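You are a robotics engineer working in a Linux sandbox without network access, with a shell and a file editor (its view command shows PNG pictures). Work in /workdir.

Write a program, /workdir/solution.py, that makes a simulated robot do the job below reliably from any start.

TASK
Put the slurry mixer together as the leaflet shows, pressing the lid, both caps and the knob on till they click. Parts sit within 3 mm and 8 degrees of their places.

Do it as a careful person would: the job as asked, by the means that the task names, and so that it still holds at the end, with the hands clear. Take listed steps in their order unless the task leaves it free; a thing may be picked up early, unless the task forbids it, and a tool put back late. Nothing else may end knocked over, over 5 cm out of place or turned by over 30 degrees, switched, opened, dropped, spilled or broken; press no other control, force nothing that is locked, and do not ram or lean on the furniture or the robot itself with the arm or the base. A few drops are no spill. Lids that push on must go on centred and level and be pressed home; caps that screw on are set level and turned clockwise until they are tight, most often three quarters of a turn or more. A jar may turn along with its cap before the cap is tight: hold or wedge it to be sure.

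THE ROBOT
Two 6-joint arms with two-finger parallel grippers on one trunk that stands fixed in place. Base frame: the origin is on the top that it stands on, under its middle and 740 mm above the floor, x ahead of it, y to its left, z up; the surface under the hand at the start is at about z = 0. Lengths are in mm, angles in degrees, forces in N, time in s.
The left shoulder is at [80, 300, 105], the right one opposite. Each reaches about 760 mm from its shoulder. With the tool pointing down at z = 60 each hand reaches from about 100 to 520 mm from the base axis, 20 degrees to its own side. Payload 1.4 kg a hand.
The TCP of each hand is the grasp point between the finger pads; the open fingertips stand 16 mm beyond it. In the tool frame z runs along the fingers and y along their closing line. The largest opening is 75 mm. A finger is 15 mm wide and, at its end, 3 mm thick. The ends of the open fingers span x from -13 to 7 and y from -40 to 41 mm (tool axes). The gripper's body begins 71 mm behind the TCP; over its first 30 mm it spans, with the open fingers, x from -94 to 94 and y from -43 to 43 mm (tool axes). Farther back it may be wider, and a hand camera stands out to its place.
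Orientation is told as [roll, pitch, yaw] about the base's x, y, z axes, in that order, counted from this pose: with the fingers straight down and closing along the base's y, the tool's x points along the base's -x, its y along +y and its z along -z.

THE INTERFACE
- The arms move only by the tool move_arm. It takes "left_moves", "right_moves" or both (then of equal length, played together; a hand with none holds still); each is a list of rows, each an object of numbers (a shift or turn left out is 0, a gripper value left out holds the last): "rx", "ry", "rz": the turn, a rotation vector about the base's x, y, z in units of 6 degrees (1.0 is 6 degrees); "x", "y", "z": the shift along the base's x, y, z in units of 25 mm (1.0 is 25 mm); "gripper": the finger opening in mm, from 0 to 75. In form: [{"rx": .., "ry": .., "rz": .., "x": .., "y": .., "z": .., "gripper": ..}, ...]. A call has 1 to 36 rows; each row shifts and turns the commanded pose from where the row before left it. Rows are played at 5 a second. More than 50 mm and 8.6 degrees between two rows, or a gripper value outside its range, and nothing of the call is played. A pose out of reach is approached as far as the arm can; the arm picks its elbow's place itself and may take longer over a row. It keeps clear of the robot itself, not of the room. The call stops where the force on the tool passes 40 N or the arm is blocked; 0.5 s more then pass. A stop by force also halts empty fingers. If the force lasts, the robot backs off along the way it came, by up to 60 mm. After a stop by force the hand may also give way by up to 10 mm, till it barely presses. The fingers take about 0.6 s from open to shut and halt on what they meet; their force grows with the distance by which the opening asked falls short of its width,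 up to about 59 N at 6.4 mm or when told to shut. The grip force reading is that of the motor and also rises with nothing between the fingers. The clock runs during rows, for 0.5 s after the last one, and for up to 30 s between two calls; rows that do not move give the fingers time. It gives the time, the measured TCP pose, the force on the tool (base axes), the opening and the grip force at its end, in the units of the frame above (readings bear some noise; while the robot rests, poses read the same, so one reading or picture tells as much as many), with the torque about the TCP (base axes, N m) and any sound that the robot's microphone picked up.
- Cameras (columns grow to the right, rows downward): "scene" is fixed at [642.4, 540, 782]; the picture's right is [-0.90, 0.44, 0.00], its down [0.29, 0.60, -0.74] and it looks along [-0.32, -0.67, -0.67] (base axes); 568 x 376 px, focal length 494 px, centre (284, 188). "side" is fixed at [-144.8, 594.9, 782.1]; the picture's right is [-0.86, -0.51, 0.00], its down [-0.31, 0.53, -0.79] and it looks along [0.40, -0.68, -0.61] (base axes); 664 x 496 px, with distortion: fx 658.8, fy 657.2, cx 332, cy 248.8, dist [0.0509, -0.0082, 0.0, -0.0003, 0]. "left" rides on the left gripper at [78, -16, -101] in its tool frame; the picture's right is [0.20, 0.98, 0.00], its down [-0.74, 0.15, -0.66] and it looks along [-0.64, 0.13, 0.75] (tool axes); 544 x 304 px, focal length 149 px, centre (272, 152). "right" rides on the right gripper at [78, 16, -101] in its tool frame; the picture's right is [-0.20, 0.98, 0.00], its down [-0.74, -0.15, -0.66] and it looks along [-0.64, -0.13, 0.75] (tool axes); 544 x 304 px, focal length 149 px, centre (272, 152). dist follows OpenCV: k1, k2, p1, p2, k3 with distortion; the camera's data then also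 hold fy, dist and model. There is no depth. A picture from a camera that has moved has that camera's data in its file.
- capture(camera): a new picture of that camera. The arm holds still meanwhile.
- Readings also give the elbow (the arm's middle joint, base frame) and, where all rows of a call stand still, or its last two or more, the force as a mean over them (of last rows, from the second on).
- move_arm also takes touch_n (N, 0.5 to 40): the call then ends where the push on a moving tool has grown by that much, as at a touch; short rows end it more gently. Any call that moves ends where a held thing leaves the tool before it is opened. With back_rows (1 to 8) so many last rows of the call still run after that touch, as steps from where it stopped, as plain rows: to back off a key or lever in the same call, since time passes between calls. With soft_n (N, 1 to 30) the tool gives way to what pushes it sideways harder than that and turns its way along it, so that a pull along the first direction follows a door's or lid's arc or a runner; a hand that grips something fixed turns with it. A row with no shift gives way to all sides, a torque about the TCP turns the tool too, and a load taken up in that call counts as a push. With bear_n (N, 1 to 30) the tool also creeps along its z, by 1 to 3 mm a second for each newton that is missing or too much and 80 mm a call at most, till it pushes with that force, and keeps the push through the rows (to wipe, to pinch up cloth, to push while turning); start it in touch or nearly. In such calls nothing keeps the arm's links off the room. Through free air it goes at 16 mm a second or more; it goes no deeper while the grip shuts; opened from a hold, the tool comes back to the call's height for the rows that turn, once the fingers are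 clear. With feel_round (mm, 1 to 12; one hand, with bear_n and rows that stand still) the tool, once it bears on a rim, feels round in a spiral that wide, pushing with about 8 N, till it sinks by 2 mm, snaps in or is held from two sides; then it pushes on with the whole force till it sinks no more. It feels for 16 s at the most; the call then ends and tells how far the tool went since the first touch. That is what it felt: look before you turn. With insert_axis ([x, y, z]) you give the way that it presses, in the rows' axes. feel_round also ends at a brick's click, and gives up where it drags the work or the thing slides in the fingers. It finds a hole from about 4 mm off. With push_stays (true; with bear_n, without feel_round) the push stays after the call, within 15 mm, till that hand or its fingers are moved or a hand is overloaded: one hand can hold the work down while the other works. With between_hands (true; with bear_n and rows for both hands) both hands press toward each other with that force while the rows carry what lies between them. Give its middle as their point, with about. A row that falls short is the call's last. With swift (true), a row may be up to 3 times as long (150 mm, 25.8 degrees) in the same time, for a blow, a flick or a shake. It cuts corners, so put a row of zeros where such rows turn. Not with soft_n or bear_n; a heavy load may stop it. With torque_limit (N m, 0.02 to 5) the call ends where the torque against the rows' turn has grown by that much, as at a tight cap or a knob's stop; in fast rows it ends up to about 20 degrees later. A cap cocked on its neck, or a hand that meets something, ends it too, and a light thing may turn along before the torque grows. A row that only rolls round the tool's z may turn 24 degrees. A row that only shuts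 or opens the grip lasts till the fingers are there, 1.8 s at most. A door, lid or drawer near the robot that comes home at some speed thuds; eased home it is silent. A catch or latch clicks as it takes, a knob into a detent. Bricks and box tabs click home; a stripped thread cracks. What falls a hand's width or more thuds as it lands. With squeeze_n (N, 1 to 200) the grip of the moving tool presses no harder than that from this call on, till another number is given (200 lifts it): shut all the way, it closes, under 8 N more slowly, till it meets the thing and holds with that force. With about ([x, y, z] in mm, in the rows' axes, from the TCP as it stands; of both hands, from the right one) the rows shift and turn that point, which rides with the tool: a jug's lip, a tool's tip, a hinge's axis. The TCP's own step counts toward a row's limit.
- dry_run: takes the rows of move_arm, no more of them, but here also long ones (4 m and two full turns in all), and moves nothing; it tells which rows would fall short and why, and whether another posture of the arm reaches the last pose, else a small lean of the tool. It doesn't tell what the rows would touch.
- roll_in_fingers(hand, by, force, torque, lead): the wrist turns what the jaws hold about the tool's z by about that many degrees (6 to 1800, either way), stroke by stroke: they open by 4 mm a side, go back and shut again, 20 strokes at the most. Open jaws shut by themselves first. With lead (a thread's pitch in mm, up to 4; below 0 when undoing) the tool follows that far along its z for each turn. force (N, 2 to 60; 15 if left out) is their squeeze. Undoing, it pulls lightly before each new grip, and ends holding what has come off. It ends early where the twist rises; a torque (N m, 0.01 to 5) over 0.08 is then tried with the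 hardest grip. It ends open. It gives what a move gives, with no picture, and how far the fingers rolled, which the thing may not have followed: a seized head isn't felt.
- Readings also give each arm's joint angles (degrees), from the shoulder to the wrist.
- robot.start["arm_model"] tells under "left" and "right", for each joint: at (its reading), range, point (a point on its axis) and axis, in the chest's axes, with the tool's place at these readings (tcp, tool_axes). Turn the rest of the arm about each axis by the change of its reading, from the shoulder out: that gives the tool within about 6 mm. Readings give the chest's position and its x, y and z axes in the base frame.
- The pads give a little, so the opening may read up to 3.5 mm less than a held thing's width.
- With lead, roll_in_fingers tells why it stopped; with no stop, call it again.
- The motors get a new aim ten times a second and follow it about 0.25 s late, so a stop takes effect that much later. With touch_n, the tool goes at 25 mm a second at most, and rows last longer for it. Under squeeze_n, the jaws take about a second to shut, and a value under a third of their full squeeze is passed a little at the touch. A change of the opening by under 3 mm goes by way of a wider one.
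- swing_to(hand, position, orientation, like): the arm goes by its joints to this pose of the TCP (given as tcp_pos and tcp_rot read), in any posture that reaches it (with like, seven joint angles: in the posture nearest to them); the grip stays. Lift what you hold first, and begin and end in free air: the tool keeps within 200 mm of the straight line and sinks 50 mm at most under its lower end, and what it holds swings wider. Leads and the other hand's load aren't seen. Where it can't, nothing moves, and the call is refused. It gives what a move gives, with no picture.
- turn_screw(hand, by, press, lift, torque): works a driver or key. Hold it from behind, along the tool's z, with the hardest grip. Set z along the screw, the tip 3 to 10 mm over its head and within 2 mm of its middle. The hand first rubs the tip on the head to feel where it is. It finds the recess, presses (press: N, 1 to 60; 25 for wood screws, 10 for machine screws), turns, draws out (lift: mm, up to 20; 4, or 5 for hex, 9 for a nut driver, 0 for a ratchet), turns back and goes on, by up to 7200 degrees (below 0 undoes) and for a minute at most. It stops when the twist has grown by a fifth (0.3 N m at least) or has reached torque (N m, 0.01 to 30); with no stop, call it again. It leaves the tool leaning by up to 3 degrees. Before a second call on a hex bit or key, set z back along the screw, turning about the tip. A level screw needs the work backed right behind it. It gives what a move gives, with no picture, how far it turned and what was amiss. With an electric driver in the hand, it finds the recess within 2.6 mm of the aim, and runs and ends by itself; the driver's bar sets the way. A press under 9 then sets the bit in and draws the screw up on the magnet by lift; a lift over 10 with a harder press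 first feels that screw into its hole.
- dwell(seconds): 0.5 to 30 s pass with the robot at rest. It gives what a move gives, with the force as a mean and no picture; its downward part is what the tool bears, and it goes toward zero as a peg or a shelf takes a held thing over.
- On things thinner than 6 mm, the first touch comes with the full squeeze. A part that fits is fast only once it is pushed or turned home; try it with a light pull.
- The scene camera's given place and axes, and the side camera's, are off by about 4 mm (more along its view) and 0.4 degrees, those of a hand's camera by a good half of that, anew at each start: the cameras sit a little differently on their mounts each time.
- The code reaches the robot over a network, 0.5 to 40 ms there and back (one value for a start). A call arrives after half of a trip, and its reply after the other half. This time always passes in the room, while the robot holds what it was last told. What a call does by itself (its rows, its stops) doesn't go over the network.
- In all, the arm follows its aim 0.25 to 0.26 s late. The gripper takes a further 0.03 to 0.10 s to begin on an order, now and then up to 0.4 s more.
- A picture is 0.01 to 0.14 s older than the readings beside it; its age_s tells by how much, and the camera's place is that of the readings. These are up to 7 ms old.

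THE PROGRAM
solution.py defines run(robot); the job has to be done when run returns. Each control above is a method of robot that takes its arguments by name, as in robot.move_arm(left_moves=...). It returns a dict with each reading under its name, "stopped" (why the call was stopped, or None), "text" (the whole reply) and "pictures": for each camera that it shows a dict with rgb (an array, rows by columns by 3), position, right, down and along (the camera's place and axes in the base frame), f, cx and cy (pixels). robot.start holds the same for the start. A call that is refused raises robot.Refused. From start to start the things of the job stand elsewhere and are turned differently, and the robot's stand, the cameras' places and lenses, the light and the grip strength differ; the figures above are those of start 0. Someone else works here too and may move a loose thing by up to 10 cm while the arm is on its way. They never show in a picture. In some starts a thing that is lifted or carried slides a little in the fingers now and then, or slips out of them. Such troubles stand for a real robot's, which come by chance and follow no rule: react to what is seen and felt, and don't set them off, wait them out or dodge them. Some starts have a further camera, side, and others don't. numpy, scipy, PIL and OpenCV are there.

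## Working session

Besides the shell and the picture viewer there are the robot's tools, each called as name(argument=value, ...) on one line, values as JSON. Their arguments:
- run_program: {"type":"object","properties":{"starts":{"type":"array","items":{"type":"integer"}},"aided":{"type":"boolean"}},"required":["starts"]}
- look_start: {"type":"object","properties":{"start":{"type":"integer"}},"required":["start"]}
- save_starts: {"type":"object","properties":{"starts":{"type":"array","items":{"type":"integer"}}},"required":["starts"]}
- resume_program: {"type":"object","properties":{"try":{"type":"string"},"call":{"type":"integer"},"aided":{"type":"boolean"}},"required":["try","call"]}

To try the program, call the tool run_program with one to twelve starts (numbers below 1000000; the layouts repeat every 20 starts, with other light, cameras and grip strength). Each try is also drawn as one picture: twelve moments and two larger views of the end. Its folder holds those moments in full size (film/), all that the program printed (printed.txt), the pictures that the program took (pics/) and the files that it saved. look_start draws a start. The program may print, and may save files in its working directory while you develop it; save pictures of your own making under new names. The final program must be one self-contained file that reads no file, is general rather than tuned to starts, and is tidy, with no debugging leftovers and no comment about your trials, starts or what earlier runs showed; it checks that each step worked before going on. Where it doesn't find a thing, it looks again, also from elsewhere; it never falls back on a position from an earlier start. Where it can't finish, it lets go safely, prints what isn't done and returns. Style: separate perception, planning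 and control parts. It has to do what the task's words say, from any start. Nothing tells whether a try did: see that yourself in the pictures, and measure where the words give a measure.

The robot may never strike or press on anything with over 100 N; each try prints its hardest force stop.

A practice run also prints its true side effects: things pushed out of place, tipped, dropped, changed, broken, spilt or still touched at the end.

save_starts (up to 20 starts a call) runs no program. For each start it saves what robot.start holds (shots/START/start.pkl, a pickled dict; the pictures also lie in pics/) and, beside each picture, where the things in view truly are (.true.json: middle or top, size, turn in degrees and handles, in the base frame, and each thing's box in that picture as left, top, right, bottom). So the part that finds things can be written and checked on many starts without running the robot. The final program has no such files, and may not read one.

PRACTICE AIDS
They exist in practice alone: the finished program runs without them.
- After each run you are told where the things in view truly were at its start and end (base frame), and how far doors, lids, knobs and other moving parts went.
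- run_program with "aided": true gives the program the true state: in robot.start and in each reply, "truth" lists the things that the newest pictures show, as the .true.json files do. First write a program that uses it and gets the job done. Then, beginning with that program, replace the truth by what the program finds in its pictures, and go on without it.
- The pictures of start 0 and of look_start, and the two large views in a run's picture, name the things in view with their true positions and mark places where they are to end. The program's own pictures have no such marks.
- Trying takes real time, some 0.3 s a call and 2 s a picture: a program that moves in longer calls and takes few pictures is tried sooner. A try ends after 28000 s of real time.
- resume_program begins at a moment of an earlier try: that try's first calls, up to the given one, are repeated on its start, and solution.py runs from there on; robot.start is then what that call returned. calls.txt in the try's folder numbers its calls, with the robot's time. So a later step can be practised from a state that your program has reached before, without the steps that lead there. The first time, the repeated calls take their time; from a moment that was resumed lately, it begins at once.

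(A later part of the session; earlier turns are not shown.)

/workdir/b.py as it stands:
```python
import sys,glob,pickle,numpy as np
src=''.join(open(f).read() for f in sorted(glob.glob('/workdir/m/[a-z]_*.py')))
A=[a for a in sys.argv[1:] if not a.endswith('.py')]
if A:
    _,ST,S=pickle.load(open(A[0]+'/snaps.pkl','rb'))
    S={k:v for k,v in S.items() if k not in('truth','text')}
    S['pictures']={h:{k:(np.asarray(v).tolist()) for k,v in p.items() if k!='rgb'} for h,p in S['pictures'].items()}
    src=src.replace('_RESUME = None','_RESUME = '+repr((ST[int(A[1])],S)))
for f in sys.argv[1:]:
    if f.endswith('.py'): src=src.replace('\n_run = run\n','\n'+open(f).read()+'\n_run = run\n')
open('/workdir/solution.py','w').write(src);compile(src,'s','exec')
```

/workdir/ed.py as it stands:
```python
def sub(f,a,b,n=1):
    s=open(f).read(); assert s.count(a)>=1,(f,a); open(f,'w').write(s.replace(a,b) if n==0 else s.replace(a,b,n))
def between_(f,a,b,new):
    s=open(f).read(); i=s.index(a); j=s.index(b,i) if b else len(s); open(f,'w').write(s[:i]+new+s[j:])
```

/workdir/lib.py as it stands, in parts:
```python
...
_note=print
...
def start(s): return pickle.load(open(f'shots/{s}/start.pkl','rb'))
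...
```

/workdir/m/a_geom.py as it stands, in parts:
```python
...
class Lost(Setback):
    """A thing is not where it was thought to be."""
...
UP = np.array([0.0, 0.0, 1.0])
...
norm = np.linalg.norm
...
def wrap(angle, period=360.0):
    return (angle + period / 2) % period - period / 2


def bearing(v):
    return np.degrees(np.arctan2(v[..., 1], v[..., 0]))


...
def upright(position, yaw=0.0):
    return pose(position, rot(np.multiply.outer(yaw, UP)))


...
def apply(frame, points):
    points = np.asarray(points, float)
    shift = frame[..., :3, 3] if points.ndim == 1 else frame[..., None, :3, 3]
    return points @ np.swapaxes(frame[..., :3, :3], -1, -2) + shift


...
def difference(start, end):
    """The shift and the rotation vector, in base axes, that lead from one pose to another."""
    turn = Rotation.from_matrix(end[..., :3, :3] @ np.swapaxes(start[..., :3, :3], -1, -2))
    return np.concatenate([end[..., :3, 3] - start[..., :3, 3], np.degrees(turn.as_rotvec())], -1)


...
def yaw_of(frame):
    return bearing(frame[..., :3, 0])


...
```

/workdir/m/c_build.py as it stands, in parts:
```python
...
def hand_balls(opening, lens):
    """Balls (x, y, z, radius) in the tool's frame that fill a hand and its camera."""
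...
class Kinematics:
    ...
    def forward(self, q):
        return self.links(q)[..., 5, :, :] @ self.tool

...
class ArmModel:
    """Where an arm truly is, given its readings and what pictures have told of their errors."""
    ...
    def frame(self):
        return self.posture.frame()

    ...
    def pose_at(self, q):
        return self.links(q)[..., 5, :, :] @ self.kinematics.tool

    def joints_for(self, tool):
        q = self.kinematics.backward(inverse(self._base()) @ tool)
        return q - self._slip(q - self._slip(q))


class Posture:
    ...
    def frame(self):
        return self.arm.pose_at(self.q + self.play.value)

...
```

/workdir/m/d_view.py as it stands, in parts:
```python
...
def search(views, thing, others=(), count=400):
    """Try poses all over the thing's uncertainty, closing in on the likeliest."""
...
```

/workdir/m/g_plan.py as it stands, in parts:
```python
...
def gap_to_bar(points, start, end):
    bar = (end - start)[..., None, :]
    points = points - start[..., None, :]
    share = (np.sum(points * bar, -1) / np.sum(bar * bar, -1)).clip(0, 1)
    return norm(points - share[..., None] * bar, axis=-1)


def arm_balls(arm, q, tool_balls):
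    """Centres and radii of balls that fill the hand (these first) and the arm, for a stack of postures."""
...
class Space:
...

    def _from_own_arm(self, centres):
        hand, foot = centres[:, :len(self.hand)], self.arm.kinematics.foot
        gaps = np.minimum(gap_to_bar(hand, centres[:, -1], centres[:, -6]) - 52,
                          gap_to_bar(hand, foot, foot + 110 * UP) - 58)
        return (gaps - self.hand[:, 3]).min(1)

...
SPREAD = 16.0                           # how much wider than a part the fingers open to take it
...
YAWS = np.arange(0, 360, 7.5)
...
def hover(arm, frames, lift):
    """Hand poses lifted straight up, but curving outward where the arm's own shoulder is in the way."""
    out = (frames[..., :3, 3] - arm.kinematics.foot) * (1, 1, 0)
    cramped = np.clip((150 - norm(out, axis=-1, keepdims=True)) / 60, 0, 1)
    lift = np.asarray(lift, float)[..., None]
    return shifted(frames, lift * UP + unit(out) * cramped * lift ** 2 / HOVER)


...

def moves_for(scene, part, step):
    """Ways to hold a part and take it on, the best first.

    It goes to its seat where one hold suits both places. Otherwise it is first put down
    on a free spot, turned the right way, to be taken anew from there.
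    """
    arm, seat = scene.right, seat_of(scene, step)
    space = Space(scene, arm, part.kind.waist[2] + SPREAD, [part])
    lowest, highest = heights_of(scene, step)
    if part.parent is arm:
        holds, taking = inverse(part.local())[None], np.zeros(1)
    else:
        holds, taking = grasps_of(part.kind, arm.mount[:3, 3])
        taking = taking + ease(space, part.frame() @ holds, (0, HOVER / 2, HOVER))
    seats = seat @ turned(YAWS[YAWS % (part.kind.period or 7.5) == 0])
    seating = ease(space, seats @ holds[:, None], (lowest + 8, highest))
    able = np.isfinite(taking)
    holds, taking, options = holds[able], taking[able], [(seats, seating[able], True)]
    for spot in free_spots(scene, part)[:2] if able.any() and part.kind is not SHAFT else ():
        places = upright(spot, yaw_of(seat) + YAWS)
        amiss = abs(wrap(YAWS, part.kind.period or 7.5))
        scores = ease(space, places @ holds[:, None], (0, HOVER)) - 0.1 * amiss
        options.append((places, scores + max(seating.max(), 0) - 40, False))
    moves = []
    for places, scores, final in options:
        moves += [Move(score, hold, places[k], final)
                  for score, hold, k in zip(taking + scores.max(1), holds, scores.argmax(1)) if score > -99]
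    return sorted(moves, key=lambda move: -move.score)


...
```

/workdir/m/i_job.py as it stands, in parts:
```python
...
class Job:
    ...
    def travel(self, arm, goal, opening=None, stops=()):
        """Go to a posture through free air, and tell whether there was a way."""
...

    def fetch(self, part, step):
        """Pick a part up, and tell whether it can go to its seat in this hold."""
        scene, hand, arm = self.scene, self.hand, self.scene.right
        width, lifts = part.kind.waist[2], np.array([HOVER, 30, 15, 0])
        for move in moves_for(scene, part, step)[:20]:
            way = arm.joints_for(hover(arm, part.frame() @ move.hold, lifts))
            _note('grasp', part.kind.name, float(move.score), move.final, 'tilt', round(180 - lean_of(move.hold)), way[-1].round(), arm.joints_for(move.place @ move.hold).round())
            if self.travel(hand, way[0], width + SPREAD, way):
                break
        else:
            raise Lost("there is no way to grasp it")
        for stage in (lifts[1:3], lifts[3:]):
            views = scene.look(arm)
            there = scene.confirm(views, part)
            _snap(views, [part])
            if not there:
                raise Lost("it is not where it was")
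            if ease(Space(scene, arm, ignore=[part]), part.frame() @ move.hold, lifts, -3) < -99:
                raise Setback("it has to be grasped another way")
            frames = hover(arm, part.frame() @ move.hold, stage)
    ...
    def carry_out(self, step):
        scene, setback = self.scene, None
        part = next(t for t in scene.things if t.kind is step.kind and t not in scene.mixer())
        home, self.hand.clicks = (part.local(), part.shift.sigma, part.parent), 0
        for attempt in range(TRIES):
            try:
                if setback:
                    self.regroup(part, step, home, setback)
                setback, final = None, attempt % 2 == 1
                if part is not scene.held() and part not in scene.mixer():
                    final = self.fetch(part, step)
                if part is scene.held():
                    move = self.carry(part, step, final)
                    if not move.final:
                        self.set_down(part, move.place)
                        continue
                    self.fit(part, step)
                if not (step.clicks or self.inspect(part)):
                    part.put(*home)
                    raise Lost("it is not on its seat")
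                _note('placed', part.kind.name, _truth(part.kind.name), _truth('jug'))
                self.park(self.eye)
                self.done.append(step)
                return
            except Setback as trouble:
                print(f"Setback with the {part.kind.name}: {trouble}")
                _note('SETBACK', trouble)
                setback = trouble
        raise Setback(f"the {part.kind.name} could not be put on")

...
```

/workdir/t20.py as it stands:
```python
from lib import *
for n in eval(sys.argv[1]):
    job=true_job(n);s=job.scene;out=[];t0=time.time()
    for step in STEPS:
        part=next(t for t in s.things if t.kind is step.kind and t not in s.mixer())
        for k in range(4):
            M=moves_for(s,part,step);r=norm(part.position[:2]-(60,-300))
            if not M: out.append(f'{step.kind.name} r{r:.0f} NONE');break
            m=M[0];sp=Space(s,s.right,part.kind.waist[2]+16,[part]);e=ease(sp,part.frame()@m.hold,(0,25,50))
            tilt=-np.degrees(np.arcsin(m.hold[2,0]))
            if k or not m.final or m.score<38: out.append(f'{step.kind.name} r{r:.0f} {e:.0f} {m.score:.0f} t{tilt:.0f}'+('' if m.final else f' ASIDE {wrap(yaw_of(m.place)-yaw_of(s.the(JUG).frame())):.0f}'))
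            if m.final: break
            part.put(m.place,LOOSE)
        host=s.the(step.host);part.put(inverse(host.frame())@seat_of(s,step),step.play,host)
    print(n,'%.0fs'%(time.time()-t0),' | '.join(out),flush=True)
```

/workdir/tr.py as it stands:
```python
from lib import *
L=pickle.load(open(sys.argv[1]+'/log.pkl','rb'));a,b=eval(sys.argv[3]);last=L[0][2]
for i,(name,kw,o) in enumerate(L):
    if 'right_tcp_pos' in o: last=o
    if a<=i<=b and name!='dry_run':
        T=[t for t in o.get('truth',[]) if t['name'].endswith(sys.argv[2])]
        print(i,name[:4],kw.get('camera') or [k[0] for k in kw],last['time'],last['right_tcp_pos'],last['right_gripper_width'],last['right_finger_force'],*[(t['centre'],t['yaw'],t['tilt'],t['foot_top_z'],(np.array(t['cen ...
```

```bash
cd /workdir && cat > t22.py <<'E'
from lib import *
from scipy.optimize import least_squares
D=pickle.load(open('runs/017_start2/dry.pkl','rb'));S=start(2);A=ArmModel(S,'right');K=A.kinematics
ok=[];mid=[]
for p,t in D:
    if abs(p[-1,0])>85: continue
    m=re.search(r'short: row (\d+)',t)
    if m:
        k=int(m[1])-1;ok+=list(p[max(k-6,0):k]);sh=float(re.search(r'short by ([\d.]+)',t)[1]);st=norm(difference(K.forward(p[k-1]),K.forward(p[k]))[:3])
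        mid.append(p[k]+(p[k-1]-p[k])*.5)
    else: ok+=list(p[-2:])
ok=np.array(ok);mid=np.array(mid);Q=np.r_[mid,ok];Q[:,0]=0;n=len(mid)
hb=hand_balls(35,A.mount[:3,3]);c,r=arm_balls(A,Q,hb);T=A.pose_at(Q);sh=c[:,-1];el=c[:,-6];foot=K.foot
def model(x,full=False):
    cam=apply(T,x[4:7][None]);h=np.concatenate([c[:,:105],cam],1);rr=np.r_[r[:90],r[90:102]+x[8],r[102:105]+x[9],x[7]]
    g=np.stack([gap_to_bar(h,sh,el)-x[0],gap_to_bar(h,foot,foot+60*UP)-x[1],gap_to_bar(h,sh[0]-(0,x[3],0),sh[0]+(0,x[3],0))-x[2]])-rr
    return g if full else g.min((0,2))
def res(x):
    d=model(x);return np.r_[d[:n],np.minimum(d[n:],0),(x-x0)*.03]
x0=np.array([46,55,52,10,85,16,-109,8,0,0.])
s=least_squares(res,x0,loss='soft_l1',f_scale=2,diff_step=None,x_scale=5);print(s.x);d=model(s.x)
print(np.percentile(d[:n],[0,5,25,50,75,90,95,100]),np.percentile(d[n:],[0,1,5]))
g=model(s.x,True)
for k in np.argsort(-d[:n])[:22]: print(Q[k].round(),round(d[k]),np.unravel_index(g[:,k].argmin(),g[:,k].shape), (T[k]@A.mount)[:3,3].round()-foot,T[k,:3,3].round()-foot)
E
python3 t22.py | sed 's/np.int64//g'
```

```text
[  39.91   50.79   47.13    0.     79.81   16.44 -139.21   29.21   -0.84    9.37]
[-8.23 -4.17 -1.12  0.63  2.65  5.42 14.57 25.78] [-7.47 -2.17  0.51]
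[  0. -10. 140.  66.  80.  30.] 26 ((2), (89)) [ 71.  85. 158.] [98. 50. 37.]
[  0.  23. 120.  80.  90.   0.] 24 ((0), (105)) [134.  17. 170.] [122.   1.  43.]
[  0. -14. 143.  66.  69.  46.] 23 ((2), (99)) [ 87. 116. 177.] [96. 90. 51.]
[  0.   1. 142.  64.  72.  20.] 22 ((0), (105)) [ 71.  75. 153.] [84. 66. 25.]
[  0.  12. 124.  78.  87.   4.] 20 ((0), (105)) [110.  29. 181.] [117.  12.  54.]
[  0.  -5. 139.  66.  78.  18.] 19 ((0), (105)) [ 68.  66. 158.] [96. 48. 34.]
[  0. -22. 141.  63.  88.  22.] 18 ((0), (105)) [ 53.  63. 151.] [115.  22.  47.]
[  0.   1. 139.  73.  70.  28.] 17 ((2), (89)) [ 83.  90. 183.] [74. 77. 55.]
[   0.  -22.  151.   66.   50. -112.] 15 ((2), (98)) [128. -50.  41.] [108.  75.  19.]
[  0. -37. 160.  45.  61. 102.] 15 ((2), (103)) [155. 133. 164.] [147. 118.  37.]
[  0. -49. 138.  70.  66. -46.] 15 ((0), (105)) [ 32. -43. 152.] [120.  38. 107.]
[  0. -10. 131.  76.  84.  10.] 14 ((0), (105)) [ 62.  43. 196.] [101.  25.  75.]
[  0. -18. 145.  63. 103. -41.] 13 ((2), (101)) [ 45. -81. 154.] [ 94. -66.  36.]
[  0.  -5. 133.  79.  79.  16.] 13 ((2), (59)) [ 67.  60. 201.] [81. 44. 74.]
[  0.  -7. 139.  68.  80.  14.] 10 ((0), (105)) [ 59.  56. 165.] [93. 40. 42.]
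[  0. -55. 139.  83.  74.  97.] 8 ((2), (81)) [ 95. 133. 250.] [ 96.  89. 130.]
[  0. -34. 136.  66.  87. -27.] 7 ((0), (105)) [ 41. -37. 167.] [136. -12.  85.]
[  0. -15. 145.  73. 116. -38.] 7 ((2), (101)) [ 40. -84. 194.] [ 65. -98.  68.]
[  0. -24. 136.  60.  89. -21.] 6 ((0), (105)) [ 65. -26. 156.] [159. -13.  69.]
[  0. -43. 141.  72.  84. -54.] 5 ((2), (88)) [ 34. -82. 163.] [110. -19.  81.]
[  0. -24. 143.  68.  84.  31.] 5 ((2), (89)) [ 44.  84. 162.] [89. 42. 50.]
[  0. -42. 144.  70.  66. -71.] 5 ((2), (101)) [ 65. -74. 124.] [114.  29.  66.]
```

```bash
cd /workdir && python3 - <<'E'
from ed import *
f='m/g_plan.py'
sub(f,'''    def _from_own_arm(self, centres):
''','''    def _from_own_arm(self, centres):
        """A lenient measure, since the robot's dry run has the last word on this."""
''')
sub(f,'''centres[:, -6]) - 52,
                          gap_to_bar(hand, foot, foot + 110 * UP) - 58)
        return (gaps - self.hand[:, 3]).min(1)''','''centres[:, -6]) - 42,
                          gap_to_bar(hand, foot, foot + 110 * UP) - 48)
        return (gaps - self.hand[:, 3] + 8 * (self.hand[:, 0] > 20)).min(1) / 2''')
sub(f,'def moves_for(scene, part, step):','def moves_for(scene, part, step, detour=16):')
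sub(f,'''    on a free spot, turned the right way, to be taken anew from there.''','''    on a free spot, turned the right way, to be taken anew from there; that costs `detour`.''')
sub(f,'''        places = upright(spot, yaw_of(seat) + YAWS)
        amiss = abs(wrap(YAWS, part.kind.period or 7.5))
''','''        swing = bearing(spot - arm.kinematics.foot) - bearing(seat[:3, 3] - arm.kinematics.foot)
        places = upright(spot, yaw_of(seat) + swing + YAWS)
        amiss = abs(wrap(YAWS, part.kind.period or 7.5))
''')
sub(f,'scores + max(seating.max(), 0) - 40','scores - 24 + max(seating.max(), 0) - detour')
f='m/i_job.py'
sub(f,'def fetch(self, part, step):','def fetch(self, part, step, attempt):')
sub(f,'self.fetch(part, step)','self.fetch(part, step, attempt)')
between_(f,'''        for move in moves_for(scene, part, step)[:20]:''','''        for stage in''','''        move = self.approach(part, moves_for(scene, part, step, 16 + 8 * attempt), lifts, attempt / 2)
''')
sub(f,'''    def fetch(''','''    def approach(self, part, moves, lifts, whim):
        """Bring the open hand over a part for the best move that the robot allows, and return that move."""
        arm, barred = self.scene.right, []
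        for move in sorted(moves, key=lambda move: whim * self.random.normal() - move.score):
            way = arm.joints_for(hover(arm, part.frame() @ move.hold, lifts))
            if len(barred) < 25 and all(abs(way[-1] - q).max() > 5 for q in barred):
                _note('grasp', part.kind.name, float(move.score), move.final, 'tilt', round(-np.degrees(np.arcsin(move.hold[2, 0]))), way[-1].round(), arm.joints_for(move.place @ move.hold).round())
                if self.travel(self.hand, way[0], part.kind.waist[2] + SPREAD, way):
                    return move
                barred.append(way[-1])
        raise Lost("there is no way to grasp it")

    def fetch(''')
sub('t20.py','moves_for(s,part,step)','moves_for(s,part,step,16+8*k)')
E
python3 t20.py "range(10)" > v/o1 & python3 t20.py "range(10,20)" > v/o2; wait; cat v/o1 v/o2; python3 b.py
```

```text
0 6s shaft r516 23 38 t45 | crank r359 22 29 t20 ASIDE -24 | crank r313 24 49 t25
1 5s spout cap r429 19 31 t-5
2 7s spacer r87 14 17 t-5 ASIDE 29 | spacer r282 25 48 t25 | crank r252 23 26 t20 ASIDE 41 | crank r262 21 35 t45
3 5s 
4 6s shaft cap r96 24 35 t-30
5 6s crank r135 23 36 t-25
6 6s spacer r454 17 35 t40 | crank r113 17 25 t-35
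7 6s spout cap r121 21 37 t10 | bush r96 16 28 t-35 | crank r227 24 26 t5 ASIDE -58 | crank r266 25 49 t25
8 6s crank r104 24 28 t-10 ASIDE 48 | crank r257 24 49 t25
9 7s lid r327 22 29 t25 ASIDE -36 | lid r327 25 50 t25 | crank r392 22 24 t5 ASIDE -30 | crank r231 24 48 t25
10 6s 
11 6s shaft cap r116 25 36 t-20
12 6s spacer r104 24 35 t-15 | crank r121 24 27 t5 ASIDE 44 | crank r241 23 46 t25
13 6s 
14 6s spacer r420 8 27 t45 | lid r375 22 29 t15 ASIDE 30 | lid r363 25 50 t25
15 6s crank r262 23 34 t-20 | shaft cap r458 7 30 t40
16 6s 
17 6s crank r172 25 37 t-20
18 6s 
19 7s lid r257 23 30 t25 ASIDE -28 | lid r257 25 50 t25 | crank r272 24 30 t25 ASIDE -28 | crank r257 24 48 t25
```

run_program(starts=[2,3,5,6,7,8], aided=true)

```text
start 2: the program ran to its end; ended at 1821 s after 684 calls; force stops 0; side effects: none; picture: runs/018_start2/film.png
truly, at the start (base frame, mm): mixer jug middle [439.0, -149.0, 55.0], turned 114.0 degrees; square shaft middle [471.0, -11.0, 81.0], turned -67.0 degrees; wire beater middle [191.0, -73.0, 15.0], turned -79.0 degrees; beater spacer middle [125.0, -242.0, 6.0], turned 92.0 degrees; wire beater middle [364.0, 13.0, 15.0], turned -58.0 degrees; shaft bush middle [311.0, -111.0, 12.0], turned -148.0 degrees; mixer crank middle [311.0, -290.0, 12.0], turned -89.0 degrees; mixer lid middle [435.0, -316.0, 13.0], turned 112.0 degrees; shaft cap middle [248.0, -147.0, 8.0], turned -37.0 degrees; crank knob middle [168.0, -225.0, 14.0], turned 119.0 degrees; spout cap middle [266.0, 42.0, 8.0], turned -59.0 degrees; broccoli crown middle [386.0, 279.0, 29.0], turned -146.0 degrees; broccoli crown middle [386.0, 207.0, 29.0], turned -99.0 degrees; pineapple chunk middle [312.0, 279.0, 18.0], turned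 -177.0 degrees; pineapple chunk middle [313.0, 206.0, 18.0], turned -130.0 degrees; vegetable board middle [314.0, 207.0, 5.0], turned -90.0 degrees
truly, at the end (base frame, mm): mixer jug middle [440.0, -149.0, 55.0], turned 114.0 degrees; square shaft middle [448.0, -167.0, 83.0], turned -66.0 degrees; wire beater middle [449.0, -167.0, 43.0], turned -155.0 degrees; beater spacer middle [449.0, -166.0, 65.0], turned 23.0 degrees; wire beater middle [449.0, -167.0, 85.0], turned -69.0 degrees; shaft bush middle [448.0, -167.0, 126.0], turned -157.0 degrees; mixer crank middle [441.0, -149.0, 150.0], turned 115.0 degrees; mixer lid middle [448.0, -167.0, 115.0], turned 116.0 degrees; shaft cap middle [449.0, -167.0, 158.0], turned 21.0 degrees; crank knob middle [431.0, -129.0, 160.0], turned -166.0 degrees; spout cap middle [479.0, -152.0, 123.0], turned -101.0 degrees; pineapple chunk middle [312.0, 279.0, 18.0], turned -177.0 degrees; broccoli crown middle [386.0, 279.0, 29.0], turned -146.0 degrees; mushroom cap middle [242.0, 279.0, 21.0], turned 121.0 degrees; pineapple chunk middle [313.0, 206.0, 18.0], turned -130.0 degrees; broccoli crown middle [386.0, 207.0, 29.0], turned -99.0 degrees
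Setback with the spacer: the right arm fell short
Setback with the spacer: the left hand finds no place to watch from
Setback with the spacer: it is not where it was
Setback with the spacer: the way is out of the arm's reach
Setback with the crank: the way is out of the arm's reach
The mixer is put together.

start 3: the program ran to its end; ended at 902 s after 339 calls; force stops 0; side effects: mx stopper is still touched; mx shaft is still touched; picture: runs/018_start3/film.png
truly, at the start (base frame, mm): mixer jug middle [360.0, -135.0, 55.0], turned -90.0 degrees; square shaft middle [479.0, -51.0, 81.0], turned -89.0 degrees; wire beater middle [205.0, -5.0, 15.0], turned -66.0 degrees; beater spacer middle [196.0, -137.0, 6.0], turned 168.0 degrees; wire beater middle [378.0, 33.0, 15.0], turned -77.0 degrees; shaft bush middle [167.0, -236.0, 12.0], turned -55.0 degrees; mixer crank middle [261.0, -121.0, 12.0], turned -163.0 degrees; mixer lid middle [348.0, -284.0, 13.0], turned -7.0 degrees; shaft cap middle [484.0, -202.0, 8.0], turned 123.0 degrees; crank knob middle [85.0, -134.0, 14.0], turned -43.0 degrees; spout cap middle [219.0, -222.0, 8.0], turned -74.0 degrees; broccoli crown middle [386.0, 279.0, 29.0], turned -146.0 degrees; broccoli crown middle [386.0, 207.0, 29.0], turned -99.0 degrees; pineapple chunk middle [312.0, 279.0, 18.0], turned -177.0 degrees; pineapple chunk middle [313.0, 206.0, 18.0], turned -130.0 degrees; vegetable board middle [314.0, 207.0, 5.0], turned -90.0 degrees
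truly, at the end (base frame, mm): mixer jug middle [348.0, -128.0, 55.0], turned -104.0 degrees; square shaft middle [353.0, -109.0, 83.0], turned -108.0 degrees; wire beater middle [353.0, -109.0, 44.0], turned -107.0 degrees; beater spacer middle [353.0, -109.0, 65.0], turned 162.0 degrees; wire beater middle [354.0, -109.0, 85.0], turned -107.0 degrees; shaft bush middle [167.0, -236.0, 12.0], turned -55.0 degrees; mixer crank middle [261.0, -121.0, 12.0], turned -163.0 degrees; mixer lid middle [352.0, -109.0, 115.0], turned -104.0 degrees; shaft cap middle [484.0, -202.0, 8.0], turned 123.0 degrees; crank knob middle [85.0, -134.0, 14.0], turned -43.0 degrees; spout cap middle [326.0, -98.0, 129.0], turned -104.0 degrees; broccoli crown middle [386.0, 135.0, 29.0], turned -52.0 degrees; shaft stand middle [478.0, -54.0, 11.0], turned -89.0 degrees; pineapple chunk middle [314.0, 133.0, 18.0], turned -83.0 degrees; broccoli crown middle [386.0, 207.0, 29.0], turned -99.0 degrees; mushroom cap middle [242.0, 135.0, 21.0], turned -145.0 degrees
Setback with the spout cap: the fingers did not close on it
Setback with the spout cap: the right arm fell short
Setback with the spout cap: the jug is not where it was
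Setback with the spout cap: the right arm fell short
Setback with the spout cap: the right arm fell short
Setback with the spout cap: the right arm fell short
Setback with the spout cap: the right arm fell short
Setback with the spout cap: the right arm fell short
Setback with the spout cap: the right arm fell short
Setback with the spout cap: the right arm fell short
Stopped: the spout cap could not be put on. Not put on: spout cap, bush, crank, shaft cap, knob
The hands could not be put away: the right arm fell short

start 5: the program ran to its end; ended at 1202 s after 506 calls; force stops 0; side effects: none; picture: runs/018_start5/film.png
truly, at the start (base frame, mm): mixer jug middle [357.0, -224.0, 55.0], turned -94.0 degrees; square shaft middle [473.0, -46.0, 81.0], turned -98.0 degrees; wire beater middle [155.0, -130.0, 15.0], turned -25.0 degrees; beater spacer middle [483.0, -160.0, 6.0], turned -63.0 degrees; wire beater middle [285.0, -73.0, 15.0], turned -29.0 degrees; shaft bush middle [121.0, -448.0, 12.0], turned 140.0 degrees; mixer crank middle [191.0, -380.0, 12.0], turned -10.0 degrees; mixer lid middle [395.0, -384.0, 13.0], turned 169.0 degrees; shaft cap middle [307.0, -322.0, 8.0], turned -89.0 degrees; crank knob middle [381.0, -104.0, 14.0], turned 13.0 degrees; spout cap middle [265.0, -290.0, 8.0], turned 45.0 degrees; skewer rack middle [361.0, 345.0, 94.0], turned -90.0 degrees; broccoli crown middle [386.0, 179.0, 29.0], turned -146.0 degrees; pineapple chunk middle [312.0, 179.0, 18.0], turned -177.0 degrees; steel skewer middle [411.0, 483.0, 90.0], turned -90.0 degrees; broccoli crown middle [386.0, 107.0, 29.0], turned -99.0 degrees
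truly, at the end (base frame, mm): mixer jug middle [357.0, -224.0, 55.0], turned -94.0 degrees; square shaft middle [359.0, -204.0, 83.0], turned -93.0 degrees; wire beater middle [359.0, -204.0, 44.0], turned -93.0 degrees; beater spacer middle [358.0, -205.0, 65.0], turned -4.0 degrees; wire beater middle [359.0, -204.0, 85.0], turned -3.0 degrees; shaft bush middle [359.0, -204.0, 126.0], turned 178.0 degrees; mixer crank middle [358.0, -224.0, 150.0], turned -93.0 degrees; mixer lid middle [358.0, -205.0, 115.0], turned -94.0 degrees; shaft cap middle [360.0, -204.0, 158.0], turned -84.0 degrees; crank knob middle [357.0, -246.0, 160.0], turned 69.0 degrees; spout cap middle [325.0, -202.0, 123.0], turned 71.0 degrees; skewer rack middle [361.0, 345.0, 94.0], turned -90.0 degrees; pineapple chunk middle [312.0, 179.0, 18.0], turned -177.0 degrees; broccoli crown middle [386.0, 179.0, 29.0], turned -146.0 degrees; mushroom cap middle [242.0, 179.0, 21.0], turned 121.0 degrees; pineapple chunk middle [313.0, 106.0, 18.0], turned -130.0 degrees
Setback with the beater: it is not where it was
Setback with the beater: stopped in row 13 (right hand): the held thing left the tool; the commanded pose is now the measured one
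The mixer is put together.

start 6: the program ran to its end; ended at 2103 s after 850 calls; force stops 0; side effects: none; picture: runs/018_start6/film.png
truly, at the start (base frame, mm): mixer jug middle [372.0, -133.0, 55.0], turned -88.0 degrees; square shaft middle [471.0, 53.0, 81.0], turned -80.0 degrees; wire beater middle [251.0, -42.0, 15.0], turned -14.0 degrees; beater spacer middle [470.0, -105.0, 6.0], turned -144.0 degrees; wire beater middle [367.0, 26.0, 15.0], turned -166.0 degrees; shaft bush middle [290.0, -194.0, 12.0], turned -69.0 degrees; mixer crank middle [168.0, -223.0, 12.0], turned 48.0 degrees; mixer lid middle [450.0, -284.0, 13.0], turned -178.0 degrees; shaft cap middle [291.0, -236.0, 8.0], turned -170.0 degrees; crank knob middle [364.0, -306.0, 14.0], turned 34.0 degrees; spout cap middle [246.0, 49.0, 8.0], turned 28.0 degrees; broccoli crown middle [386.0, 279.0, 29.0], turned -146.0 degrees; broccoli crown middle [386.0, 207.0, 29.0], turned -99.0 degrees; pineapple chunk middle [312.0, 279.0, 18.0], turned -177.0 degrees; pineapple chunk middle [313.0, 206.0, 18.0], turned -130.0 degrees; vegetable board middle [314.0, 207.0, 5.0], turned -90.0 degrees
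truly, at the end (base frame, mm): mixer jug middle [372.0, -133.0, 55.0], turned -88.0 degrees; square shaft middle [372.0, -112.0, 83.0], turned -85.0 degrees; wire beater middle [372.0, -113.0, 44.0], turned 5.0 degrees; beater spacer middle [372.0, -112.0, 65.0], turned -85.0 degrees; wire beater middle [373.0, -112.0, 86.0], turned -175.0 degrees; shaft bush middle [290.0, -194.0, 12.0], turned -69.0 degrees; mixer crank middle [168.0, -223.0, 12.0], turned 48.0 degrees; mixer lid middle [450.0, -284.0, 13.0], turned -178.0 degrees; shaft cap middle [291.0, -236.0, 8.0], turned -170.0 degrees; crank knob middle [364.0, -306.0, 14.0], turned 34.0 degrees; spout cap middle [246.0, 49.0, 8.0], turned 28.0 degrees; pineapple chunk middle [312.0, 279.0, 18.0], turned -177.0 degrees; broccoli crown middle [386.0, 279.0, 29.0], turned -146.0 degrees; mushroom cap middle [242.0, 279.0, 21.0], turned 121.0 degrees; pineapple chunk middle [313.0, 206.0, 18.0], turned -130.0 degrees; broccoli crown middle [386.0, 207.0, 29.0], turned -99.0 degrees
Setback with the shaft: the jug is not where it was
Setback with the beater: it is not on its seat
Setback with the beater: not found: beater
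Setback with the beater: not found: beater
Setback with the beater: not found: beater
Setback with the beater: not found: beater
Setback with the beater: not found: beater
Setback with the beater: not found: beater
Setback with the beater: not found: beater
Setback with the beater: not found: beater
Setback with the beater: not found: beater
Stopped: the beater could not be put on. Not put on: beater, lid, spout cap, bush, crank, shaft cap, knob

start 7: the program ran to its end; ended at 1351 s after 535 calls; force stops 0; side effects: mx cap is still touched; picture: runs/018_start7/film.png
truly, at the start (base frame, mm): mixer jug middle [348.0, -127.0, 55.0], turned -160.0 degrees; square shaft middle [461.0, -2.0, 81.0], turned -67.0 degrees; wire beater middle [187.0, 29.0, 15.0], turned 172.0 degrees; beater spacer middle [205.0, -310.0, 6.0], turned 176.0 degrees; wire beater middle [324.0, 19.0, 15.0], turned 61.0 degrees; shaft bush middle [154.0, -318.0, 12.0], turned 97.0 degrees; mixer crank middle [146.0, -69.0, 12.0], turned 56.0 degrees; mixer lid middle [326.0, -287.0, 13.0], turned -132.0 degrees; shaft cap middle [214.0, -94.0, 8.0], turned -87.0 degrees; crank knob middle [181.0, -144.0, 14.0], turned -143.0 degrees; spout cap middle [80.0, -181.0, 8.0], turned 8.0 degrees; broccoli crown middle [386.0, 279.0, 29.0], turned -146.0 degrees; broccoli crown middle [386.0, 207.0, 29.0], turned -99.0 degrees; pineapple chunk middle [312.0, 279.0, 18.0], turned -177.0 degrees; pineapple chunk middle [313.0, 206.0, 18.0], turned -130.0 degrees; vegetable board middle [314.0, 207.0, 5.0], turned -90.0 degrees
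truly, at the end (base frame, mm): mixer jug middle [348.0, -126.0, 55.0], turned -160.0 degrees; square shaft middle [367.0, -120.0, 83.0], turned -67.0 degrees; wire beater middle [367.0, -120.0, 44.0], turned 113.0 degrees; beater spacer middle [367.0, -120.0, 65.0], turned -67.0 degrees; wire beater middle [367.0, -120.0, 85.0], turned 24.0 degrees; shaft bush middle [367.0, -120.0, 126.0], turned 24.0 degrees; mixer crank middle [349.0, -128.0, 149.0], turned -157.0 degrees; mixer lid middle [366.0, -120.0, 115.0], turned -159.0 degrees; shaft cap middle [376.0, -116.0, 217.0], turned -112.0 degrees; crank knob middle [181.0, -144.0, 14.0], turned -143.0 degrees; spout cap middle [354.0, -88.0, 123.0], turned -117.0 degrees; shaft stand middle [461.0, -3.0, 11.0], turned -67.0 degrees; mixer leaflet middle [623.0, -108.0, 133.0], turned -92.0 degrees; broccoli crown middle [386.0, 135.0, 29.0], turned -52.0 degrees; pineapple chunk middle [314.0, 133.0, 18.0], turned -83.0 degrees; broccoli crown middle [386.0, 207.0, 29.0], turned -99.0 degrees
Setback with the spout cap: the right arm fell short
Setback with the bush: the right arm fell short
solution.py:621: RuntimeWarning: invalid value encountered in cast
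  cv2.fillConvexPoly(mask, cv2.convexHull(uv.astype(np.int32)), 0.0)
Setback with the shaft cap: it did not click
CRASH ValueError('cannot convert float NaN to integer')

start 8: the program ran to its end; ended at 1075 s after 465 calls; force stops 0; side effects: none; picture: runs/018_start8/film.png
truly, at the start (base frame, mm): mixer jug middle [373.0, -123.0, 55.0], turned 75.0 degrees; square shaft middle [467.0, 46.0, 81.0], turned -90.0 degrees; wire beater middle [120.0, 3.0, 15.0], turned 97.0 degrees; beater spacer middle [399.0, 31.0, 6.0], turned -78.0 degrees; wire beater middle [130.0, -106.0, 15.0], turned -17.0 degrees; shaft bush middle [273.0, -140.0, 12.0], turned -56.0 degrees; mixer crank middle [125.0, -196.0, 12.0], turned 40.0 degrees; mixer lid middle [343.0, -288.0, 13.0], turned 95.0 degrees; shaft cap middle [214.0, -136.0, 8.0], turned 180.0 degrees; crank knob middle [239.0, 48.0, 14.0], turned -177.0 degrees; spout cap middle [233.0, -235.0, 8.0], turned -179.0 degrees; broccoli crown middle [386.0, 279.0, 29.0], turned -146.0 degrees; broccoli crown middle [386.0, 207.0, 29.0], turned -99.0 degrees; pineapple chunk middle [312.0, 279.0, 18.0], turned -177.0 degrees; pineapple chunk middle [313.0, 206.0, 18.0], turned -130.0 degrees; vegetable board middle [314.0, 207.0, 5.0], turned -90.0 degrees
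truly, at the end (base frame, mm): mixer jug middle [374.0, -123.0, 55.0], turned 75.0 degrees; square shaft middle [368.0, -142.0, 83.0], turned -113.0 degrees; wire beater middle [369.0, -142.0, 85.0], turned 68.0 degrees; beater spacer middle [369.0, -142.0, 65.0], turned -112.0 degrees; wire beater middle [369.0, -142.0, 44.0], turned -26.0 degrees; shaft bush middle [368.0, -143.0, 126.0], turned -21.0 degrees; mixer crank middle [376.0, -124.0, 150.0], turned 66.0 degrees; mixer lid middle [368.0, -142.0, 115.0], turned 75.0 degrees; shaft cap middle [368.0, -142.0, 158.0], turned 149.0 degrees; crank knob middle [385.0, -104.0, 160.0], turned 144.0 degrees; spout cap middle [401.0, -151.0, 123.0], turned 176.0 degrees; pineapple chunk middle [312.0, 279.0, 18.0], turned -177.0 degrees; broccoli crown middle [386.0, 279.0, 29.0], turned -146.0 degrees; mushroom cap middle [242.0, 279.0, 21.0], turned 121.0 degrees; pineapple chunk middle [313.0, 206.0, 18.0], turned -130.0 degrees; broccoli crown middle [386.0, 207.0, 29.0], turned -99.0 degrees
The mixer is put together.
```

```bash
cd /workdir && cat > n.sh <<'E'
# n.sh run from to [exclude]
awk -v a=$2 -v b=$3 '$1+0>=a && $1+0<=b' runs/$1/notes.txt | grep -v "${4:-xxxx}" | sed 's/  */ /g; s/\[ /[/g; s/ \]/]/g; s/\.0\([],)]\)/\1/g' | cut -c1-${5:-230}
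E
grep -n "SAVE\|SETB" runs/018_start3/notes.txt | cut -c1-80 | head -12; sh n.sh 018_start3 262 325
```

```text
12:44 SAVE 0 cpu 56
37:78 SAVE 1 cpu 58
64:115 SAVE 2 cpu 61
90:151 SAVE 3 cpu 65
116:188 SAVE 4 cpu 69
174:261 SAVE 5 cpu 76
186:274 SETBACK the fingers did not close on it
188:281 SETBACK the right arm fell short
204:300 SETBACK the jug is not where it was
219:326 SETBACK the right arm fell short
221:328 SETBACK the right arm fell short
223:330 SETBACK the right arm fell short
264 confirm spout cap 0.83 [0.91 -1.48 0. -0. 0. -0.]
265 down [0.99 -10.41 23.18 -0.36 -1.99 0.59]
266 settle [3.09 -10.41 24.94 -0.63 -2.49 0.56]
267 settle [0.95 -9.2 20.54 -0.66 -1.77 0.45]
268 settle [-1.71 -7.1 16.85 -0.5 -1.25 0.83]
269 confirm spout cap 0.80 [-0.67 0.55 0. -0. -0. 0.]
270 down [-6.4 -5.82 11.34 -0.56 -0.31 0.71]
271 settle [-2.76 -5.47 13.45 -0.27 -1.12 0.66]
272 settle [-5.28 -5.15 8.86 -0.29 -0.61 0.65]
273 settle [-5.69 -5. 6.36 -0.3 -0.39 0.14]
274 SETBACK the fingers did not close on it
281 TEXT right hand out of reach, approached as far as the arm can: row 6 (row 6: joint 4 at its end (1 is at the shoulder); short by 5.0 mm and 3.0 degrees)
281 SETBACK the right arm fell short
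282 grasp spout cap 46.16 True tilt 25 [18. -29. 150. 43. 73. -47.] [36. -3. 106. 52. 94. 5.]
285 confirm spout cap 0.80 [6.25 -4.94 0. -0. -0. 0.]
286 down [-6.22 1.28 -11.52 -7.18 10.67 -1.62]
287 settle [-5.29 1.12 -10. -6.82 10.2 -1.88]
288 settle [-5.65 0.95 -11.24 -6.27 10.15 -1.79]
289 settle [-5.02 0.88 -11.3 -5.71 9.66 -1.81]
290 confirm spout cap 0.44 [-1.72 0.35 0. 0. -0. 0.]
291 down [-5.99 -0.59 -2.01 -5.35 8.54 -2.05]
292 settle [-6.18 0.12 -1.57 -5.12 9. -2.29]
293 settle [-6.12 -0.22 -1.61 -4.27 8.38 -2.4]
294 settle [-6.3 -0.11 -1.77 -3.91 8.19 -2.28]
295 grip 19.70
297 hold 0.39 0.40 [-0.54 -0.01 -0.38 -0.59 0.3 0.22] [0.22 0.01 -1.12 -0.63 2.69 0.46] 19.70
300 hold 0.29 0.29 [0.26 -0.42 -0.49 -0.23 -1.3 -0.02] [-1.3 -0.44 1.08 -0.4 -4.53 -0.21] 19.70
300 watch lid 0.13 [-0.02 -0.03 -0.06 0.07 -0.03 -0.06] jug 0.00 [-0.28 -0.01 0.24 0.04 -0.14 0.77] shaft 0.12 [0.06 -0.03 0.02 0.47 0.58 5.6] spout cap 0.31 [0.01 -0.27 0.26 0.88 -0.17 -0.]
300 SETBACK the jug is not where it was
317 confirm knob 0.73 [-0.54 -0.28 -0. 0. 0. 0.]
317 confirm shaft stand 0.83 [-0.81 -2.94 0. -0. -0. 0.]
317 confirm jug 0.46 [-5.81 -7.38 -0.04 0.09 -0.03 -1.32]
317 confirm shaft cap 0.41 [0.42 -0.26 0. -0. 0. -0.]
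317 confirm shaft cap 0.41 [0.57 -0.45 -0. -0. 0. -0.]
317 confirm bush 0.58 [0.16 -0.1 -0. 0. -0. 0.92]
317 confirm crank 0.50 [-0.04 0.61 -0. 0. 0. 0.39]
317 refind shaft cap 0.41 [480.57 -200.69 0.] [([484, -202, 8], 123, 0, [0, 15])]
318 hold 0.43 0.51 [-0.39 0.9 0.63 -0.23 1.27 0.15] [-0.86 0.16 2.14 0.28 5.67 0.27] 19.70
321 hold 0.30 0.37 [-0.42 0.44 -0.79 -0.59 -0.44 0.21] [-0.22 0.28 -0.86 -1.01 -6.49 -0.1] 19.70
321 watch lid 0.49 [0.02 -0.01 0.13 -0.24 0.04 0.63] jug 0.34 [-1.37 -0.68 0.29 -0.12 0.12 -0.3] shaft 0.09 [0.15 -0.05 0.04 1.21 1.59 -3.49] spout cap 0.38 [-0.31 -0.04 0.21 0.57 0.58 0.]
325 hold 0.33 0.34 [-0.98 -0.07 1.24 -0.07 -0.4 0.01] [-1.11 0.1 1.3 -0.16 -0.91 0.01] 19.70
325 watch lid 0.47 [-0.03 -0.08 0.07 -0.32 0.13 0.21] jug 0.32 [0.02 -0.38 0.11 -0. 0.09 0.11] shaft 0.51 [0.09 -0.08 -0.01 -0.22 -0.25 -18.76] spout cap 0.31 [0.79 0.41 -0.16 1.09 -0.25 0.]
```

```bash
cd /workdir && sh n.sh 018_start3 188 264 "hold" 200; python3 tr.py runs/018_start3 "mixer lid" 236,262 | cut -c1-170 | grep move
```

```text
188 SAVE 4 cpu 69
188 grasp lid 46.12 True tilt 25 [-3. 10. 115. 61. 68. -102.] [34. 4. 99. 53. 100. 17.]
191 confirm lid 0.63 [-1.79 -0.28 0. -0. 0. 0.25]
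192 down [0.07 -0.3 0.42 -0.05 0.08 -0.1]
193 confirm lid 0.57 [-0.35 -0.07 -0. 0. 0. -1.03]
194 down [0.25 -0.22 -0.25 -0.16 0.21 -0.11]
195 grip 27.30
201 watch jug 0.61 [0.23 0.85 -0.11 0.14 -0.02 0.03] shaft 0.44 [0.1 0.03 -0.02 -0.06 -3.71 0.53] lid 0.68 [0.14 0.36 -0.53 -0.23 -0.94 0.18]
205 watch jug 0.40 [0.3 -0.43 -0.7 -0.28 -0.2 0.37] shaft 0.42 [0.11 -0.03 0.02 -0.1 -0.62 -7.9] lid 0.71 [-0.27 0.65 -1.06 0.09 0.26 -0.07]
208 watch jug 0.41 [0.68 -0.08 -0.55 -0.23 -0.2 0.09] shaft 0.30 [0.15 0.09 -0.1 0.05 -0.79 -8.27] lid 0.65 [0.22 0.06 -0.48 -0.35 -0.71 -0.15]
208 lined [-0.3 -0.83 7.06] miss [0.22 -0.08 -1.1 -0.29 0.49 -0.14]
210 settle [-1.43 -1.95 0.37 1.01 -0.18 0.72]
211 settle [-1.44 -1.74 1.37 1.18 -0.45 0.87]
212 settle [-1.63 -1.94 0.67 1.04 -0.28 0.72]
214 watch jug 0.41 [0.26 0.02 0.08 -0. -0.03 -0.16] shaft 0.27 [-0.03 -0.09 0.43 -0.26 -0.22 -2.03] lid 0.65 [-0.01 0.07 0.28 -0.2 -0.37 0.31]
214 lined [-2.21 -1.59 3.42] miss [-1.65 -1.89 0.7 1.13 -0.32 0.73]
216 settle [-2.67 -0.68 2.33 0.98 -0.51 0.69]
217 settle [-1.15 -1.08 1.62 0.76 -0.36 0.29]
218 settle [-1.04 -1.59 1.44 0.88 -0.44 0.64]
220 watch jug 0.45 [-0.29 -0.34 0.56 0.09 0.09 0.02] shaft 0.27 [0.04 0.12 0.12 -0.22 -0.22 -2.8] lid 0.65 [-0.07 0.23 -0.38 0.15 0.19 -0.38]
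220 lined [0.19 -1.25 3.88] miss [-1.27 -1.66 1.45 0.89 -0.49 0.65]
221 settle [-1.24 -1.88 0.97 0.53 -0.21 0.35]
222 settle [-1.24 -1.68 1.39 0.79 -0.46 0.64]
223 settle [-1.44 -1.59 1.1 0.85 -0.33 0.49]
225 watch jug 0.47 [-0.15 -0.18 -0.1 -0.03 0.09 0.18] shaft 0.27 [0.02 0.18 -0.34 -0.15 -0.38 -8.47] lid 0.64 [0.06 0.03 -0.04 -0.09 -0.17 0.24]
225 lined [-0.68 -1.15 4.75] miss [-1.78 -1.5 1.17 0.87 -0.4 0.47]
226 in [-0.82 -1.07 -20.89] [-1.1, -0.6, -1.9]
228 watch jug 0.44 [-0.17 0.9 -0.38 0.25 -0.26 -0.36] shaft 0.03 [-0.03 -0.07 -0.05 -3.02 0.26 -5.45] lid 0.62 [-0.05 -0.44 0.53 0.17 0.69 -0.22]
228 seen [-2.39 -6.96 -20.93] [([359, -116, 149], -89, 0, [136, 163])]
231 watch jug 0.48 [0.2 -0.84 0.51 -0.13 0.05 0.16] shaft 0.31 [-0.3 0.23 0.1 -0.01 0.04 -1.37] lid 0.63 [0.18 0.31 -0.41 -0.74 -1.29 0.39]
231 lined [0.28 -0.82 5.74] miss [-1.57 -0.85 -1.36 0.5 -0.19 0.24]
233 settle [-1.01 -1.08 2.07 0.44 -0.22 0.38]
234 settle [-1.02 0.48 0.72 0.32 -0.14 0.13]
235 settle [-0.91 -0.62 0.13 0.13 -0.1 0.13]
237 watch jug 0.48 [0.05 -0.29 -0.18 -0.27 -0.15 0.08] shaft 0.34 [-0.21 0.09 -0.14 -0.17 -0.79 2.41] lid 0.63 [-0.19 -0.15 0.46 0.5 0.99 -0.16]
237 lined [0.27 -1.2 4.07] miss [-0.84 -0.34 0.42 0.19 -0.08 0.17]
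239 settle [-1.2 -1.72 1.72 1.27 -0.45 0.43]
240 settle [-1.7 -2.32 1.82 1.19 -0.48 0.58]
241 settle [-2.31 -1.42 2.01 1.19 -0.48 0.89]
243 watch jug 0.48 [0.33 0.52 -0.37 0.05 0.04 -0.05] shaft 0.30 [-0.29 0.15 0.06 -0.16 -0.13 0.94] lid 0.62 [0.22 0.13 -0.36 -0.34 -1.08 0.31]
243 lined [-0.08 -1.64 5.] miss [-2.2 -1.26 1.92 1.29 -0.52 0.93]
245 settle [-2.35 -1.92 1.53 0.77 -0.32 0.38]
246 settle [-1.85 -1.24 0.79 0.48 -0.29 0.23]
247 settle [-1.04 -0.25 0.67 0.39 -0.31 0.29]
249 watch jug 0.48 [-0.19 -0.04 0.25 0.01 0.04 -0.07] shaft 0.26 [-0.22 0.48 0.13 0.18 -0.66 -3.18] lid 0.61 [0.09 -0.14 0.21 0.03 -0.16 0.16]
249 lined [-0.16 -0.44 4.06] miss [-0.99 -0.14 1.06 0.44 -0.34 0.3]
250 in [0.37 0.16 -5.54] [-0.8, 0.6, 5.1]
252 watch jug 0.52 [0.21 0.04 -0.03 0.05 0.17 0.] shaft 0.34 [0.03 0.55 -0.19 -0.22 -0.58 4.92] lid 0.62 [-0.05 -0.03 -0.32 -0.92 -0.13 -0.26]
252 seen [-0.27 -0.03 -5.62] [([361, -115, 116], -90, 0, [103, 129])]
253 press 8 [-0.1, 0.8, 7.1] 0
254 press 14 [0.4, 1.3, 9.8] 0
255 press 20 [0.8, 1.1, 15.2] 0
256 TEXT heard: snap
256 press 26 [0.1, 0.2, 18.4] 1
259 placed lid [([360, -115, 115], -90, 0, [102, 128])] [([360, -135, 55], -90, 0, [0, 110])]
261 SAVE 5 cpu 76
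261 grasp spout cap 47.18 True tilt 25 [34. -33. 152. 40. 105. 31.] [36. -3. 106. 52. 94. 5.]
264 confirm spout cap 0.83 [0.91 -1.48 0. -0. 0. -0.]
238 move ['r'] 612.9 [357.1, -115.6, 149.7] 27.2 35.4 ([361.0, -115.0, 124.0], -90.0, 1, [111.0, 138.0], [4.0, 1.0, -26.0])
239 move ['r'] 620.2 [357.0, -116.8, 151.3] 27.2 35.4 ([360.0, -115.0, 126.0], -89.0, 0, [113.0, 139.0], [3.0, 2.0, -25.0])
240 move ['r'] 627.5 [356.5, -117.4, 151.4] 27.2 35.5 ([360.0, -116.0, 126.0], -89.0, 0, [113.0, 139.0], [4.0, 1.0, -25.0])
241 move ['r'] 634.9 [355.9, -116.5, 151.6] 27.2 35.4 ([359.0, -115.0, 126.0], -89.0, 0, [113.0, 140.0], [3.0, 2.0, -26.0])
244 move ['r'] 637.7 [356.5, -117.1, 151.5] 27.2 35.5 ([360.0, -115.0, 126.0], -89.0, 1, [113.0, 140.0], [4.0, 2.0, -26.0])
245 move ['r'] 645.0 [355.8, -117.9, 151.0] 27.2 35.5 ([359.0, -116.0, 126.0], -90.0, 1, [112.0, 140.0], [3.0, 2.0, -25.0])
246 move ['r'] 652.4 [356.3, -117.2, 150.3] 27.2 35.3 ([360.0, -115.0, 125.0], -90.0, 1, [111.0, 139.0], [4.0, 2.0, -25.0])
247 move ['r'] 659.7 [357.1, -116.2, 150.2] 27.2 34.7 ([361.0, -115.0, 125.0], -90.0, 1, [111.0, 139.0], [4.0, 1.0, -25.0])
250 move ['r'] 664.6 [357.7, -116.4, 141.0] 27.2 35.4 ([361.0, -115.0, 116.0], -90.0, 0, [103.0, 129.0], [3.0, 1.0, -25.0])
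253 move ['r'] 667.3 [357.0, -117.2, 140.4] 27.2 35.3 ([361.0, -115.0, 116.0], -90.0, 0, [103.0, 129.0], [4.0, 2.0, -24.0])
254 move ['r'] 669.6 [355.7, -117.8, 139.6] 27.2 35.6 ([360.0, -115.0, 116.0], -90.0, 0, [103.0, 129.0], [4.0, 3.0, -24.0])
255 move ['r'] 671.9 [354.7, -118.5, 138.5] 27.2 34.9 ([360.0, -115.0, 116.0], -90.0, 0, [103.0, 129.0], [5.0, 4.0, -22.0])
256 move ['r'] 674.2 [353.5, -118.5, 135.9] 27.2 35.0 ([360.0, -115.0, 115.0], -90.0, 0, [102.0, 128.0], [6.0, 4.0, -21.0])
257 move ['r'] 676.6 [356.8, -117.1, 140.2] 27.2 35.3 ([360.0, -115.0, 115.0], -90.0, 0, [102.0, 128.0], [3.0, 2.0, -25.0])
258 move ['r', 's'] 678.1 [356.9, -117.4, 140.1] 36.2 0.0 ([360.0, -115.0, 115.0], -90.0, 0, [102.0, 128.0], [3.0, 2.0, -25.0])
259 move ['r'] 681.8 [357.7, -118.0, 194.4] 36.2 0.1 ([360.0, -115.0, 115.0], -90.0, 0, [102.0, 128.0], [2.0, 3.0, -79.0])
261 move ['l'] 688.0 [357.6, -117.8, 194.7] 36.2 0.1 ([360.0, -115.0, 115.0], -90.0, 0, [102.0, 128.0], [2.0, 3.0, -80.0])
```

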